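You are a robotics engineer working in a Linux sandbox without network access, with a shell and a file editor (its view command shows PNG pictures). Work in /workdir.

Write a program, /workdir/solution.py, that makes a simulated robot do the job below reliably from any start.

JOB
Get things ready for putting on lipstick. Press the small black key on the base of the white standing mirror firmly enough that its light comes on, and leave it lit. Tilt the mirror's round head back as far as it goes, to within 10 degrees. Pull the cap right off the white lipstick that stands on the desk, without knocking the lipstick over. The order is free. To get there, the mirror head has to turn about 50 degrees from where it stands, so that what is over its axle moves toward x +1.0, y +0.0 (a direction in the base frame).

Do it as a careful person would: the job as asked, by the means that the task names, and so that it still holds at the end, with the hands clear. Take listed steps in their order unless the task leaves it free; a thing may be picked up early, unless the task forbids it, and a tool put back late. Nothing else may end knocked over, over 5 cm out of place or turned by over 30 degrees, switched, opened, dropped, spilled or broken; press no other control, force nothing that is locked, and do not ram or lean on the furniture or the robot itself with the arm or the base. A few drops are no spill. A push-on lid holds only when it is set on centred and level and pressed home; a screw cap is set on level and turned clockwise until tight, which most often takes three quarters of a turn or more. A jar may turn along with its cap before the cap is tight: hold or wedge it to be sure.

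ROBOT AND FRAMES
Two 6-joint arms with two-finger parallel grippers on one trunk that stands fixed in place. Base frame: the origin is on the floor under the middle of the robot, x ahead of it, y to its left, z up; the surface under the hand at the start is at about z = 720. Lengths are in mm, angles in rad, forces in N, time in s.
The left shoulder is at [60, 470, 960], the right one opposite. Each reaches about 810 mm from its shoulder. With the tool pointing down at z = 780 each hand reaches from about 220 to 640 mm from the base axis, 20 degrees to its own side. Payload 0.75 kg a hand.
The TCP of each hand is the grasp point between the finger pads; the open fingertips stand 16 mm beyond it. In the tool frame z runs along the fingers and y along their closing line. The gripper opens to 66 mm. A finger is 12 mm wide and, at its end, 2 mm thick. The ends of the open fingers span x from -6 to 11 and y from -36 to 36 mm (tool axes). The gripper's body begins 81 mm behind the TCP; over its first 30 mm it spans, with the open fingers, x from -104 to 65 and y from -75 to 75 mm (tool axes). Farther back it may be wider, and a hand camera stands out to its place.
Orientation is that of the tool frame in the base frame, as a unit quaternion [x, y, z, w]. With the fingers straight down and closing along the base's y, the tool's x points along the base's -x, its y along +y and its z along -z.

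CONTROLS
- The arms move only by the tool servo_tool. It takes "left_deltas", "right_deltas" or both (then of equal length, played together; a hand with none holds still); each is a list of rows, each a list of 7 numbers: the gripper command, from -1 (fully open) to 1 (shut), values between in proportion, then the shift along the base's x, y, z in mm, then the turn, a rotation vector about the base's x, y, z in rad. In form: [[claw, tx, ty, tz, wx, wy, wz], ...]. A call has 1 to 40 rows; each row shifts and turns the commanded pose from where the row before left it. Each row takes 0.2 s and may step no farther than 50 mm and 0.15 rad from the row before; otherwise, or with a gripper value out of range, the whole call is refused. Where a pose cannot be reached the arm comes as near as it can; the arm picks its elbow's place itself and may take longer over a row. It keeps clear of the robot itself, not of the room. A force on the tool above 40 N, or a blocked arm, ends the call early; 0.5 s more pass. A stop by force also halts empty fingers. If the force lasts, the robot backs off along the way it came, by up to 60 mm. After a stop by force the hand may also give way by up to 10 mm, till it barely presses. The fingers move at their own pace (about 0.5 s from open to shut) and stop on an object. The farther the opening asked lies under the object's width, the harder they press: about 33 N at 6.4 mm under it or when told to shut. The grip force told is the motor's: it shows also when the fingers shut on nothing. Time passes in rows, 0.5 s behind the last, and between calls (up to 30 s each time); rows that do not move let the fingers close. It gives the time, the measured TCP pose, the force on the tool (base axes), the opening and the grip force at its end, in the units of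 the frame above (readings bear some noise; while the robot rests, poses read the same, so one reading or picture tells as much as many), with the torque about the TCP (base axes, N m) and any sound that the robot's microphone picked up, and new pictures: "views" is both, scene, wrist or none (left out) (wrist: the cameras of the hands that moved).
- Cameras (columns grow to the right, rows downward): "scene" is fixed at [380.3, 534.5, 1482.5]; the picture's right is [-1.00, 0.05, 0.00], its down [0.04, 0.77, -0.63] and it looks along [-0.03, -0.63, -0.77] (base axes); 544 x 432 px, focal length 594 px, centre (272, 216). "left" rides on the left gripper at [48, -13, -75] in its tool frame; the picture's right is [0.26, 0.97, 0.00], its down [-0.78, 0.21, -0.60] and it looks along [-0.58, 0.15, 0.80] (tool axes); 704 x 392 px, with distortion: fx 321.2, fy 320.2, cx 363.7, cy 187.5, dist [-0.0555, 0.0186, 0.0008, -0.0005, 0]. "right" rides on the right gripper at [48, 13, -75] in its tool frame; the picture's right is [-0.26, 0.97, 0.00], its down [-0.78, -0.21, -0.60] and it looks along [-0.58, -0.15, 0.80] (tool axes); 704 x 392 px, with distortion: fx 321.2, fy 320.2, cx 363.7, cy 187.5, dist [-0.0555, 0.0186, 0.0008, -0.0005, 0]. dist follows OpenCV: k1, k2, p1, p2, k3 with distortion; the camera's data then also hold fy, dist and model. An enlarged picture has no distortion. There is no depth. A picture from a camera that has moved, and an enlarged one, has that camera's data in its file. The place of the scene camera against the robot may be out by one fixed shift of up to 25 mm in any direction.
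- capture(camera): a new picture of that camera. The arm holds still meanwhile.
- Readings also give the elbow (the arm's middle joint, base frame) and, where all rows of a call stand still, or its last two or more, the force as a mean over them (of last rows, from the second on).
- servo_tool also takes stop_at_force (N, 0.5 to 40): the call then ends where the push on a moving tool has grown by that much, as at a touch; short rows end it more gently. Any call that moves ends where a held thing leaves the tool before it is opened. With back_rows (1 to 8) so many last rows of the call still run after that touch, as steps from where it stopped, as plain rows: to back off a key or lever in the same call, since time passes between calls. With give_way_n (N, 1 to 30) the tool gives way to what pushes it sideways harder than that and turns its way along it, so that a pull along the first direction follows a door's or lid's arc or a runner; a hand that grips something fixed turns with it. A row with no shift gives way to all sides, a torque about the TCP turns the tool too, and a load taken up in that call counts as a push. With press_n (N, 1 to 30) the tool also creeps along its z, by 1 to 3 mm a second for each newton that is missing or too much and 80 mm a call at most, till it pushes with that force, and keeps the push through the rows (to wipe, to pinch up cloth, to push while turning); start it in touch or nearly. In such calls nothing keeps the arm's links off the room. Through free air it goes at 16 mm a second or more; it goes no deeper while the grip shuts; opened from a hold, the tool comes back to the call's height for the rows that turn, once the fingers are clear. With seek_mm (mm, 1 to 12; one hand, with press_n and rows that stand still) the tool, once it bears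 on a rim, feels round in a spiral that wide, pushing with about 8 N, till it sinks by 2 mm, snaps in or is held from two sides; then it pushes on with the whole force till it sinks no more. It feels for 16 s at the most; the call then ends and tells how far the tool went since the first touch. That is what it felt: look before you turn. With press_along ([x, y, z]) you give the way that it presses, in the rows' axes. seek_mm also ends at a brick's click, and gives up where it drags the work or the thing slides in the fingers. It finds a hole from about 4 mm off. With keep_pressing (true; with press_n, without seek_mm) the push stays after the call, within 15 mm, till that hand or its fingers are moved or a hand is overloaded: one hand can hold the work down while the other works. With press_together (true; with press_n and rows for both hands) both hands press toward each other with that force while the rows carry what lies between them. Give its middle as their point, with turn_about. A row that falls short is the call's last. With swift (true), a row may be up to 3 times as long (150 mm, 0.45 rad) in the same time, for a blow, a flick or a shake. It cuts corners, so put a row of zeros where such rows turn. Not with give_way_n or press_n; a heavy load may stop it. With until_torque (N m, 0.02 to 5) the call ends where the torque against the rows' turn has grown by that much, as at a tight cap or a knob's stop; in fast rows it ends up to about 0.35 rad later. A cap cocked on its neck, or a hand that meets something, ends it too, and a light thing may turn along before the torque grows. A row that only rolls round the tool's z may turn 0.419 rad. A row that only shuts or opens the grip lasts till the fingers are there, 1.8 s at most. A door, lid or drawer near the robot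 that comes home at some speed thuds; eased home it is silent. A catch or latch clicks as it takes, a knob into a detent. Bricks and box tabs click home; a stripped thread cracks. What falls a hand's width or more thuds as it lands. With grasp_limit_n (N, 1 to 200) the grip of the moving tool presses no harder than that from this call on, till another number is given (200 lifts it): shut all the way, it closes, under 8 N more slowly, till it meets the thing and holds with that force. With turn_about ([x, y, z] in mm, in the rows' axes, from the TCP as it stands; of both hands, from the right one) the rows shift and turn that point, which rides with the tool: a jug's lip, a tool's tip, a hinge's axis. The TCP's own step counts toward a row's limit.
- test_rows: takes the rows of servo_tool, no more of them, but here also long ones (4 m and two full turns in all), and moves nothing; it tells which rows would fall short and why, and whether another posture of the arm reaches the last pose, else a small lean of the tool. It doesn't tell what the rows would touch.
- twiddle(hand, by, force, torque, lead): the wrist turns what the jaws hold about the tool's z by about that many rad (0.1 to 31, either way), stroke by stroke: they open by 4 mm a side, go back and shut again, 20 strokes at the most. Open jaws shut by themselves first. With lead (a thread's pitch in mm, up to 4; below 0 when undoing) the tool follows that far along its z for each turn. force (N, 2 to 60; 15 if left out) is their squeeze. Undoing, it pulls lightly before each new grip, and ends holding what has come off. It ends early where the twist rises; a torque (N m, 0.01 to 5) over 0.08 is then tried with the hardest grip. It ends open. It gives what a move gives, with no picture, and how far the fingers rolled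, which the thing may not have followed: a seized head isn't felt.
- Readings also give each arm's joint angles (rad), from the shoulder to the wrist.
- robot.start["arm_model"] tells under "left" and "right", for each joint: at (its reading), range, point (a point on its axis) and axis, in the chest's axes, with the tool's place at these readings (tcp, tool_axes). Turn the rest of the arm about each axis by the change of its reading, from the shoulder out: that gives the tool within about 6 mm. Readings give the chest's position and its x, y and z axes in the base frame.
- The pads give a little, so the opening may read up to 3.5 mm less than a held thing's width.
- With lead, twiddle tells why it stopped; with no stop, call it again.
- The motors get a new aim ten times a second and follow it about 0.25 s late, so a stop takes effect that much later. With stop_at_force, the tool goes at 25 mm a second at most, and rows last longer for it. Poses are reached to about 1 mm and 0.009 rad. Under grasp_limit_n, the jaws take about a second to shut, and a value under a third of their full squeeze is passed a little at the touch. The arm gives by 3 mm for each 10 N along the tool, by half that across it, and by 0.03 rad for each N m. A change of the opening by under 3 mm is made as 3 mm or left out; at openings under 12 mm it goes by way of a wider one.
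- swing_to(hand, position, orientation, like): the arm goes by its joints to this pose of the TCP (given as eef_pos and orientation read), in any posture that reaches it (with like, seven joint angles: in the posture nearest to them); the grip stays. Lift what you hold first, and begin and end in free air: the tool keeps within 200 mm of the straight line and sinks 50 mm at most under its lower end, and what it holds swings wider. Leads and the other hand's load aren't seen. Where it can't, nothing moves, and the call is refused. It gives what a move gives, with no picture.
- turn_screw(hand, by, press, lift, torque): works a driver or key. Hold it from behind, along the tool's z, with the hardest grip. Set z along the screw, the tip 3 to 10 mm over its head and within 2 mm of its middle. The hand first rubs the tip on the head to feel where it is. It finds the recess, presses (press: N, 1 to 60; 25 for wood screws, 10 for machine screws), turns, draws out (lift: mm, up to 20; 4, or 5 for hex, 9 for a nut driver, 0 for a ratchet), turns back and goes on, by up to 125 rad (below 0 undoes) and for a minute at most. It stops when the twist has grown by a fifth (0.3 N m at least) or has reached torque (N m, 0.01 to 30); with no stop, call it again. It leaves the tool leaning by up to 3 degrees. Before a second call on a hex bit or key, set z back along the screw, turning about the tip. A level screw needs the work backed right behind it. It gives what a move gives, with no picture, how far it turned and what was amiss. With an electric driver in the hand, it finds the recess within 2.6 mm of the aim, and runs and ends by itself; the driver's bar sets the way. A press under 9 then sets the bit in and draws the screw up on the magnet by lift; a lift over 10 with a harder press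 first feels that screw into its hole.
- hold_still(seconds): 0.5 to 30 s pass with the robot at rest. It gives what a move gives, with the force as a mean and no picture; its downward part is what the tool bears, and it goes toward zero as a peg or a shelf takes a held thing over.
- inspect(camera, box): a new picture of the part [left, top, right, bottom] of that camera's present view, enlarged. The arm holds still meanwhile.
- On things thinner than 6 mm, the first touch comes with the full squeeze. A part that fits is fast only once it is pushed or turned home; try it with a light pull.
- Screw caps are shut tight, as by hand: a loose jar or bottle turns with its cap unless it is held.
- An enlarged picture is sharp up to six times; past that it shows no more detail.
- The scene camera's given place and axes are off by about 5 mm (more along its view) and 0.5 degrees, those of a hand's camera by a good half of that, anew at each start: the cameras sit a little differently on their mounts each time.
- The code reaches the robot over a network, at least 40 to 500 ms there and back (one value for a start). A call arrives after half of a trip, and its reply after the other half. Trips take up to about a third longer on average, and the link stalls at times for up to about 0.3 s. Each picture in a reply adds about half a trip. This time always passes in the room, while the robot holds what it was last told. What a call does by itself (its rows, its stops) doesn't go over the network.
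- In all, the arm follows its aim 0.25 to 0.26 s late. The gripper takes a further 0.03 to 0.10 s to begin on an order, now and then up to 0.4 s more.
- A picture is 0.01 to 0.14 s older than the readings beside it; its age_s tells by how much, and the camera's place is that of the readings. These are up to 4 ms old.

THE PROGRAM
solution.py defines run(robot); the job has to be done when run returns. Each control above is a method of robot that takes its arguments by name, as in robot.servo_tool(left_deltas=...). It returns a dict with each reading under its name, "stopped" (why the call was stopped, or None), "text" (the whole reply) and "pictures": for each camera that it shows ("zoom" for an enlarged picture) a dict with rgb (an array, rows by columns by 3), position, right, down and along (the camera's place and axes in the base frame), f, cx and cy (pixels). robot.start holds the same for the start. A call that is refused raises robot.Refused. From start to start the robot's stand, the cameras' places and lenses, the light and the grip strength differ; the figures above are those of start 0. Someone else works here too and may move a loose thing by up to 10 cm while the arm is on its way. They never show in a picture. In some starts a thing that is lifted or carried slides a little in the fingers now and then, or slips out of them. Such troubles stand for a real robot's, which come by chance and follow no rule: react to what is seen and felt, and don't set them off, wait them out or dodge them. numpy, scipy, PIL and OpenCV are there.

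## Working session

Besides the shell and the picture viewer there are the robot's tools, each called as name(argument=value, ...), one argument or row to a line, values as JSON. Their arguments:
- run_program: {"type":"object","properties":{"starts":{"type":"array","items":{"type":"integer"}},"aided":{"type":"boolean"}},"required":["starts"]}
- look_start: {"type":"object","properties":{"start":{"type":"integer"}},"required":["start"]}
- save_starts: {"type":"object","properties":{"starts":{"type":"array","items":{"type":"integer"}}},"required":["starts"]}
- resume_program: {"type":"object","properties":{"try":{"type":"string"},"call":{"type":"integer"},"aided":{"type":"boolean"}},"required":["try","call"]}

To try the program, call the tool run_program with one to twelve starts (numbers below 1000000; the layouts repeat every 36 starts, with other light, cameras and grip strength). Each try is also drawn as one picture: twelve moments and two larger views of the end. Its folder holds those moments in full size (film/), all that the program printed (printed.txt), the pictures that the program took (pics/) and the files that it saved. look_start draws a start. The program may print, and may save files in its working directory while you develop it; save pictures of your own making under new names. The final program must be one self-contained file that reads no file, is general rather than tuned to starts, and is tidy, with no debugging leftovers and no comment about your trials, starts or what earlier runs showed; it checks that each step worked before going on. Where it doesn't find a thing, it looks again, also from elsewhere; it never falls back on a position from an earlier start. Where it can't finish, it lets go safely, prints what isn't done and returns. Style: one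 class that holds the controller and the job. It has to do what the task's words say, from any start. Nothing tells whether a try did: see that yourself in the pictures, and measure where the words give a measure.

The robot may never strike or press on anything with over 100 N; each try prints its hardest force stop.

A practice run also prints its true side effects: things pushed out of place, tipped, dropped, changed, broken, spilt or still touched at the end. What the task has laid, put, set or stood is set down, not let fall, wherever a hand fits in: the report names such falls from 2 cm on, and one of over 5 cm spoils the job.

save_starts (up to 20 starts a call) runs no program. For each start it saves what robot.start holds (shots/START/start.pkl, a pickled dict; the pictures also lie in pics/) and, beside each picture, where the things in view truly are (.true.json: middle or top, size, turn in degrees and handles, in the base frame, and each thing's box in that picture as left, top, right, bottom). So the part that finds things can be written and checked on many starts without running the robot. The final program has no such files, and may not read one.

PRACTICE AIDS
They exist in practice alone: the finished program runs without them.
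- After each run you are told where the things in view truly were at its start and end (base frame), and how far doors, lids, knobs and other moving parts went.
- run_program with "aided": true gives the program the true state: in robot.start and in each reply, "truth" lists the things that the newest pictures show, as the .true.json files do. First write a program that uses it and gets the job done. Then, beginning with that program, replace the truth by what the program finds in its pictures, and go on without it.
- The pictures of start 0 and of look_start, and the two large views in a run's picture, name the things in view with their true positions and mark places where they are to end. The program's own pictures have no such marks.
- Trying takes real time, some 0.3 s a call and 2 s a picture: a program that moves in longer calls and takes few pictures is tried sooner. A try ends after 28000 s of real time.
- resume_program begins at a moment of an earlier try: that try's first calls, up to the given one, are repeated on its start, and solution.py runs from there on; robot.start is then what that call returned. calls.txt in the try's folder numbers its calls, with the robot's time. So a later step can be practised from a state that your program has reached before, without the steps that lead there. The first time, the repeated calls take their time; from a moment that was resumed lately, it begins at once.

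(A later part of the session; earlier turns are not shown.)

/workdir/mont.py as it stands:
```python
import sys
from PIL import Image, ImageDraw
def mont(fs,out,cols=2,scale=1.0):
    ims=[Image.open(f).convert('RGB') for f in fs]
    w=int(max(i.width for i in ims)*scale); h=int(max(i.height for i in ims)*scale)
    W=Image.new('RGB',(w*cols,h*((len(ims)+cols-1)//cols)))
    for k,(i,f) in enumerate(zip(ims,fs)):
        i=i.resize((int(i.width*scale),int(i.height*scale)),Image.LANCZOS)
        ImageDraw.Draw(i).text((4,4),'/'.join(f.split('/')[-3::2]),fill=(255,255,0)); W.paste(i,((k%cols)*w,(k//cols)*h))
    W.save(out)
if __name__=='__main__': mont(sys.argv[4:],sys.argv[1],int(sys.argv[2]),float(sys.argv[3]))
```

```bash
cd /workdir && sed -n 780,1120p solution.py
```

```text
                if self.match(view, thing):
                    hits += 1
                elif self.search(view, thing):
                    hits = 0
                if thing != "mirror" and "mirror" in self.known:
                    self.match(view, "mirror")
            if thing not in view["found"]:
                self.scan(hand, thing)
            elif hits >= 2:
                return view
        raise RuntimeError(f"the {thing} couldn't be made out")

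    def confirm(self, hand, thing):
        """Makes sure that a thing is still in its place, from a picture that may show little of it.

        After each failure the thing is studied anew, so the next poor picture is a little more readily believed.
        """
        view = self.look(hand)
        share, state, cov = self.align(view, thing, self.state, self.cov, least=14)
        if not self.accept(view, thing, share + min(.06 * self.doubts.count(thing), .18), state, cov):
            self.doubts.append(thing)
            raise RuntimeError(f"the {thing} wasn't where it had been")

    # ---------------------------------------------------------------- the light

    def brightness(self, view, points):
        """The median grey level at points of the mirror."""
        foot, axes = self.place("mirror")
        uv = self.project(view, foot + points @ axes.T)
        levels = self.lookup(view["picture"]["rgb"].mean(2), uv)[self.lookup(view["free"], uv)]
        if len(levels) < 5:
            raise RuntimeError("too little of the mirror is in view")
        return np.median(levels)

    def is_lit(self):
        """Unlit, the upright ring round the glass is clearly darker than the top of the base; lit, it is brighter."""
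        view = self.study("left", "mirror", [(-40, 80, 330), (30, 75, 300), (0, 65, 250)])
        back = turn(self.tilt() * LEFT) @ AHEAD
        ring = self.brightness(view, AXLE - HEAD_HALF * back + np.mean(RING_RADII) * spokes(back, 36))
        self.lit = ring > .92 * self.brightness(view, BASE_H * UP + 56 * spokes(UP, 36))
        return self.lit

    def key_pose(self, frame, back, up):
        foot, axes = self.place("mirror")
        return foot + axes @ KEY - frame @ TIP - back * unit(frame[..., 2] * [1, 1, 0]) + up * UP, frame

    def plan_press(self):
        """The tool's axes that leave most room at the key."""
        azimuth, pitch = (grid.ravel() for grid in np.mgrid[-60:61:10, 38:60:4])
        frames = pointing(azimuth, pitch)
        q, room = self.solve("left", *self.key_pose(frames, 0, np.array([0, 12])[:, None, None]))
        room, gap = room.min(0), self.gap("left", q, 0, skip=("base", "desk")).min(0)
        best = np.argmax(np.minimum(gap, 22) + 80 * np.minimum(room, .2) + pitch / 10 - np.abs(azimuth) / 30)
        if room[best] < 0 or gap[best] < 4:
            raise RuntimeError("the key is out of reach")
        return frames[best]

    def press_key(self):
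        """Presses the key with the shut fingertips, harder and harder till it clicks."""
        self.study("left", "mirror", [(-10, 60, 230), (-25, 55, 190)])
        frame = self.plan_press()
        self.travel("left", self.solve("left", *self.key_pose(frame, 30, 25))[0])
        self.confirm("left", "mirror")
        self.grip("left", 0)
        self.slide("left", *self.key_pose(frame, 0, 9), tolerance=1.5)
        self.confirm("left", "mirror")
        self.sounds = ""
        self.slide("left", *self.key_pose(frame, 0, 2), pace=3, tolerance=1.5)
        for force in range(2, 30, 3):
            self.slide("left", *self.key_pose(frame, 0, -1), pace=3, push=-force, tolerance=2.5)
            if "click" in self.sounds and force >= self.key_force:
                break
        self.lit, self.key_force = "click" in self.sounds, force + 6
        self.shift("left", 4 * UP, pace=2, tolerance=9)
        self.slide("left", *self.key_pose(frame, 0, 14), pace=4, tolerance=4)
        self.slide("left", *self.key_pose(frame, 30, 25), tolerance=9)
        self.grip("left", FULL_OPEN)
        self.loosen(self.slot["mirror"], [3, 3, .02, 0])

    # ---------------------------------------------------------------- the lipstick

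    def is_uncapped(self):
        """Whether the white body stands on the desk with nothing but the golden sleeve above it."""
        def warmth(heights, radius):
            foot = self.place("body")[0]
            wall = radius * turn(np.outer([-.7, 0, .7], UP)) @ unit((self.camera(view)[0] - foot) * [1, 1, 0])
            return sample(view["tones"], self.project(view, foot + heights[:, None, None] * UP + wall))[..., 1]

        if self.cap_spot is None:
            return False
        self.park("left")
        for gaze in ((50, 60, 200), (20, 55, 170), (70, 55, 170)):
            view = self.look_at("right", "body", gaze)
            if self.match(view, "body"):
                sleeve = warmth(BODY_H + np.linspace(.2, .85, 5) * SLEEVE_H, SLEEVE_R).max(1)
                if sleeve.min() > np.median(warmth(np.linspace(8, 20, 4), STICK_R)) + .24:
                    return True
        return False

    def grasp_pose(self, where, way, back=0.0, up=0.0, move=0.0):
        """The tool's pose for a grasp from a direction (azimuth, pitch), after the lipstick has made a move."""
        (foot, axes), frame = self.place("stick"), pointing(*way)
        return foot + move + where[0] * axes[:, 2] + (where[1] - back) * heading(way[0]) + up * UP - frame @ TIP, frame

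    def grasps(self, hand, where, pitches, stops, clutter):
        """The better ways to a grasp: their costs, directions, and joint readings at each stop (back, up, move)."""
        ways = azimuth, pitch = np.reshape(np.meshgrid(np.arange(-100, 101, 5), pitches), (2, -1))
        q, room = zip(*(self.solve(hand, *self.grasp_pose(where, ways, *stop)) for stop in stops))
        q, room = np.stack(q, 1), np.min(room, axis=0)
        bend = q[..., 2].min(1)                      # a nearly straight arm misreads forces
        gap = self.gap(hand, q, NARROW, skip=("stick", "cap", "desk", other(hand))).min(1)
        gap = np.minimum(gap, self.clutter_gap(hand, q, clutter).min(1) + 5)
        costs = np.maximum(20 - gap, 0) + 100 * np.maximum(.15 - room, 0) + np.abs(pitch - pitches[0]) / 5
        costs += np.maximum(np.abs(azimuth) - 50, 0) / 4 + 40 * np.maximum(1.05 - bend, 0)
        order = [i for i in np.argsort(costs) if room[i] > .02 and gap[i] > 5 and bend[i] > .8][:100]
        return costs[order], ways.T[order], q[order]

    def plan_grasps(self, clutter, move=0.0):
        """The cost and the directions of the best pair of grasps: right hand on the body, left hand on the cap."""
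        stops = [(0, 0, move), (30, 15, move), (0, CAP_LIFT, move), (CAP_ASIDE, -BODY_H, move)]
        holds = zip(*self.grasps("right", HOLD, (35,), stops[:2], clutter))
        costs, pulls, q = self.grasps("left", PULL, (48, 42, 54, 36, 30), stops, clutter)
        centres, radii = self.hand_balls("left", q, NARROW)
        best = np.inf, None, None
        for cost, hold, held in holds if len(q) else ():
            gaps = (self.ball_distance(centres, *self.hand_balls("right", held[0], 2 * STICK_R)) - radii).min((1, 2))
            totals = cost + costs + 3 * np.maximum(12 - gaps, 0) + np.where(gaps > 4, 0, np.inf)
            if totals.min() < best[0]:
                best = totals.min(), hold, pulls[np.argmin(totals)]
        return best

    def take(self, hand, where, way, opening):
        """Goes to a grasp on the lipstick, looking again at each stop, and shuts the fingers on it."""
        self.travel(hand, self.solve(hand, *self.grasp_pose(where, way, 40, 45))[0])
        self.confirm(hand, "stick")
        self.grip(hand, opening)
        self.slide(hand, *self.grasp_pose(where, way, 25, 12), tolerance=3)
        self.confirm(hand, "stick")
        self.slide(hand, *self.grasp_pose(where, way), pace=5, tolerance=1.5)
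        self.confirm(hand, "stick")
        self.settle(hand, self.solve(hand, *self.grasp_pose(where, way))[0], 1.5)
        self.seize(hand, "the lipstick")

    def withdraw(self, hand, opening):
        """Lets go of the lipstick or its cap and backs the fingers away."""
        if self.push[hand]:
            self.shift(hand, 0 * UP, pace=3, tolerance=9)
        self.grip(hand, opening)
        back = -unit(self.pose(hand)[1][:, 2] * [1, 1, 0])
        self.shift(hand, 22 * back + 14 * UP, pace=5, tolerance=9)
        self.shift(hand, 18 * back + 36 * UP, pace=12, tolerance=9)
        self.grip(hand, FULL_OPEN)

    def fetch(self, clutter):
        """Draws the lipstick along the desk to a near place where both hands can get at it."""
        best = np.inf, None, None
        for move in sorted(np.mgrid[-120:91:30, -120:151:30].reshape(2, -1).T @ np.eye(2, 3), key=np.linalg.norm):
            cost = np.linalg.norm(move) / 4
            if cost < best[0]:
                stops = [(30, 15, 0), (0, 0, 0), (0, 0, move / 2), (0, 0, move), (30, 15, move)]
                costs, ways, _ = self.grasps("right", HOLD, (35,), stops, clutter)
                cost += costs[0] + self.plan_grasps(clutter, move)[0] if len(costs) else np.inf
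                if cost < best[0]:
                    best = cost, move, ways[0]
        cost, move, way = best
        if np.isinf(cost):
            raise RuntimeError("the two hands can't both get at the lipstick")
        self.take("right", HOLD, way, FULL_OPEN)
        self.shift("right", move - UP, pace=5, push=-3, tolerance=3)
        self.state[self.slot["stick"][:3]] += move
        self.loosen(self.slot["stick"], [5, 5, .5, .01, .01])
        self.withdraw("right", 44)

    def pull_cap(self, seat, frame):
        """With both hands on the lipstick, pulls harder and harder till the cap gives, then lifts it off its sleeve."""
        def rise():
            if not self.holds("right"):
                self.grip("right", 44)
            if not all(map(self.holds, HANDS)):
                raise RuntimeError("a grip slipped while the cap was pulled")
            return (self.pose("left")[0] - seat)[2]

        self.sounds, force = "", 0
        while "pop" not in self.sounds and rise() < 6:
            force += 2
            if force > 32:
                raise RuntimeError("the cap didn't come loose")
            if force > -self.push["right"]:
                self.follow("right", [self.joints("right")] * 2, -force - 4)
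            self.follow("left", [self.solve("left", seat + (rise() + 1) * UP, frame)[0]], force)
        while (height := rise()) < SLEEVE_H:
            self.slide("left", seat + (height + 14) * UP, frame, pace=5, tolerance=3 if height + 14 < SLEEVE_H else 5)
            if rise() < height + 1:
                raise RuntimeError("the cap stuck on its sleeve")
        self.slide("left", seat + CAP_LIFT * UP, frame, pace=5, tolerance=5)

    def set_down(self, rest, frame):
        """Lowers the cap in short steps till it is at its rest or, having slid in the fingers, is stopped sooner."""
        heights = [np.inf] * 3 + [(self.pose("left")[0] - rest)[2]]
        while self.holds("left") and heights[-1] > 0 and heights[-4] - heights[-1] > 2:
            self.follow("left", [self.solve("left", rest + max(heights[-1] - 4, -2) * UP, frame)[0]])
            heights.append((self.pose("left")[0] - rest)[2])

    def uncap(self):
        """The right hand holds the body down while the left pulls the cap off and stands it on the desk."""
        self.study("right", "stick", [(20, 75, 300), (70, 70, 230), (40, 60, 170)])
        self.study("left", "stick", [(-30, 65, 260), (-50, 55, 180)])
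        clutter = self.map_clutter()
        cost, hold, pull = self.plan_grasps(clutter)
        self.park("left")
        if np.isinf(cost):
            self.fetch(clutter)
            return
        self.take("right", HOLD, hold, FULL_OPEN)
        self.shift("right", -UP, pace=3, push=-6, tolerance=2.5)
        self.loosen(self.slot["stick"], [1.5, 1.5, .5, .03, .03])
        self.take("left", PULL, pull, NARROW)
        (rest, frame), aside = self.pose("left"), -CAP_ASIDE * heading(pull[0])
        self.cap_spot = self.place("stick")[0] + aside
        self.loosen(self.slot["stick"], [3, 3, .5, .01, .01])
        try:
            self.pull_cap(rest, frame)
            self.shift("left", .6 * aside, tolerance=5)
            rest = rest + aside - BODY_H * UP
            self.slide("left", rest + 24 * UP, frame, pace=10, tolerance=4)
        finally:
            self.set_down(rest, frame)
            self.withdraw("left", NARROW)
            self.withdraw("right", 44)

    # ---------------------------------------------------------------- the mirror's head

    def is_tilted(self):
        view = self.study("left", "mirror", [(-40, 70, 300), (-10, 65, 260)])
        return self.match(view, "head") and self.tilt() > FULL_TILT - np.radians(5)

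    def rim_pose(self, way, tilt, back=0.0):
        """The tool's pose on the head's rim. The way is the side, the degrees from the top and the tool's pitch."""
        (side, angle, pitch), (foot, axes) = way, self.place("mirror")
        head, frame = axes @ turn(np.multiply.outer(tilt, LEFT)), pointing(-90 * side, pitch)
        point = (HEAD_R - 1) * np.array([0, side * np.sin(np.radians(angle)), np.cos(np.radians(angle))])
        return foot + axes @ AXLE + head @ (point - back * frame[:, 2]), head @ frame

    def plan_tilt(self, goal):
        """The hand and the way onto the rim that leave most room over the whole turn."""
        tilts, plans = np.linspace(self.tilt(), goal, 5), []
        for hand, side in SIDE.items():
            for way in ((side, angle, pitch) for angle in (40, 48, 56) for pitch in (15, 25, 35, 45)):
                poses = zip(self.rim_pose(way, tilts), self.rim_pose(way, tilts, 45))
                q, room = self.solve(hand, *map(np.concatenate, poses))
                gap = self.gap(hand, q, FULL_OPEN, skip=("head", other(hand))).min()
                if room.min() > .02 and gap > 5:
                    slant = abs(90 - way[1] - way[2])
                    plans.append((min(gap, 20) + 60 * min(room.min(), .25) - slant / 5 + 2 * side, hand, way))
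        if not plans:
            raise RuntimeError("the mirror's head is out of reach")
        return max(plans)[1:]

    def turn_head(self):
        """Takes the head by its rim and leads it round its axle to the stop, bearing down to steady the stand.

        A stiff head twists in the fingers and lags, so a further turn goes on by about as much as the last fell short.
        """
        goal = FULL_TILT
        if self.tilt_goal is not None:
            goal += min(.8 * (self.tilt_goal - self.tilt()), np.radians(12))
        hand, way = self.plan_tilt(goal)
        self.park(other(hand))
        self.travel(hand, self.solve(hand, *self.rim_pose(way, self.tilt(), 70))[0])
        self.confirm(hand, "head")
        self.slide(hand, *self.rim_pose(way, self.tilt(), 25), tolerance=3)
        self.confirm(hand, "head")
        self.slide(hand, *self.rim_pose(way, self.tilt()), pace=5)
        self.seize(hand, "the mirror's rim")
        self.loosen(self.slot["mirror"], [3, 3, .02, .08])
        self.tilt_goal = goal
        for tilts in np.array_split(np.linspace(self.tilt(), goal, 25)[1:], 6):
            self.follow(hand, self.solve(hand, *self.rim_pose(way, tilts))[0], push=-5)
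            self.state[self.slot["mirror"][3]] = min(tilts[-1], FULL_TILT)
        self.grip(hand, FULL_OPEN)
        self.slide(hand, *self.rim_pose(way, FULL_TILT, 55), tolerance=9)

    # ---------------------------------------------------------------- the whole job

    def draw_back(self, hand):
        """Takes a hand straight from its first place to where nothing on the desk can be in its way."""
        self.make_view(hand, self.robot.start["pictures"][hand])
        tcp, frame = self.pose(hand)
        self.slide(hand, np.array([HIGH_X, tcp[1], max(tcp[2], HIGH_Z)]), frame, pace=28, tolerance=30)

    def let_go(self, hand):
        """Opens the fingers and backs them away if they are near something."""
        if self.opening[hand] < FULL_OPEN or self.gap(hand, self.joints(hand), skip=(other(hand),)) < 25:
            self.shift(hand, 0 * UP, pace=3, tolerance=9)
            self.grip(hand, max(self.opening[hand], NARROW))
            self.shift(hand, -45 * self.pose(hand)[1][:, 2] + 5 * UP, tolerance=9)
            self.grip(hand, FULL_OPEN)

    def safely(self, action, *arguments):
        """Runs an action that the job can go on without."""
        try:
            action(*arguments)
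        except self.troubles as error:
            print("Trouble:", error)

    def clear_hands(self):
        for action in (self.let_go, self.park):
            for hand in HANDS:
                self.safely(action, hand)

    def achieve(self, is_done, act, tries=5):
        """Acts and checks by turns until a step is seen to be done."""
        for left in range(tries, -1, -1):
            try:
                if is_done():
                    return True
                if left:
                    act()
            except self.troubles as error:
                print("Trouble:", error)
                self.clear_hands()
        return False

    def run(self):
        for hand in HANDS:
            self.safely(self.draw_back, hand)
        for name, is_done, act in (("lighting the mirror", self.is_lit, self.press_key),
                                   ("pulling the lipstick's cap off", self.is_uncapped, self.uncap),
                                   ("tilting the mirror's head back", self.is_tilted, self.turn_head)):
            if not self.achieve(is_done, act):
                print("Not done:", name)
        self.clear_hands()


def run(robot):
    LipstickJob(robot).run()
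```

```bash
cd /workdir && fs=""; for d in runs/029_*; do fs="$fs $(ls $d/pics/*_left.png | tail -1)"; done; python mont.py v/a.png 3 0.7 $fs; fs=""; for d in runs/029_*; do fs="$fs $(ls $d/film/*.png | tail -1)"; done; python mont.py v/b.png 4 0.8 $fs; echo ok
```

```text
ok
```

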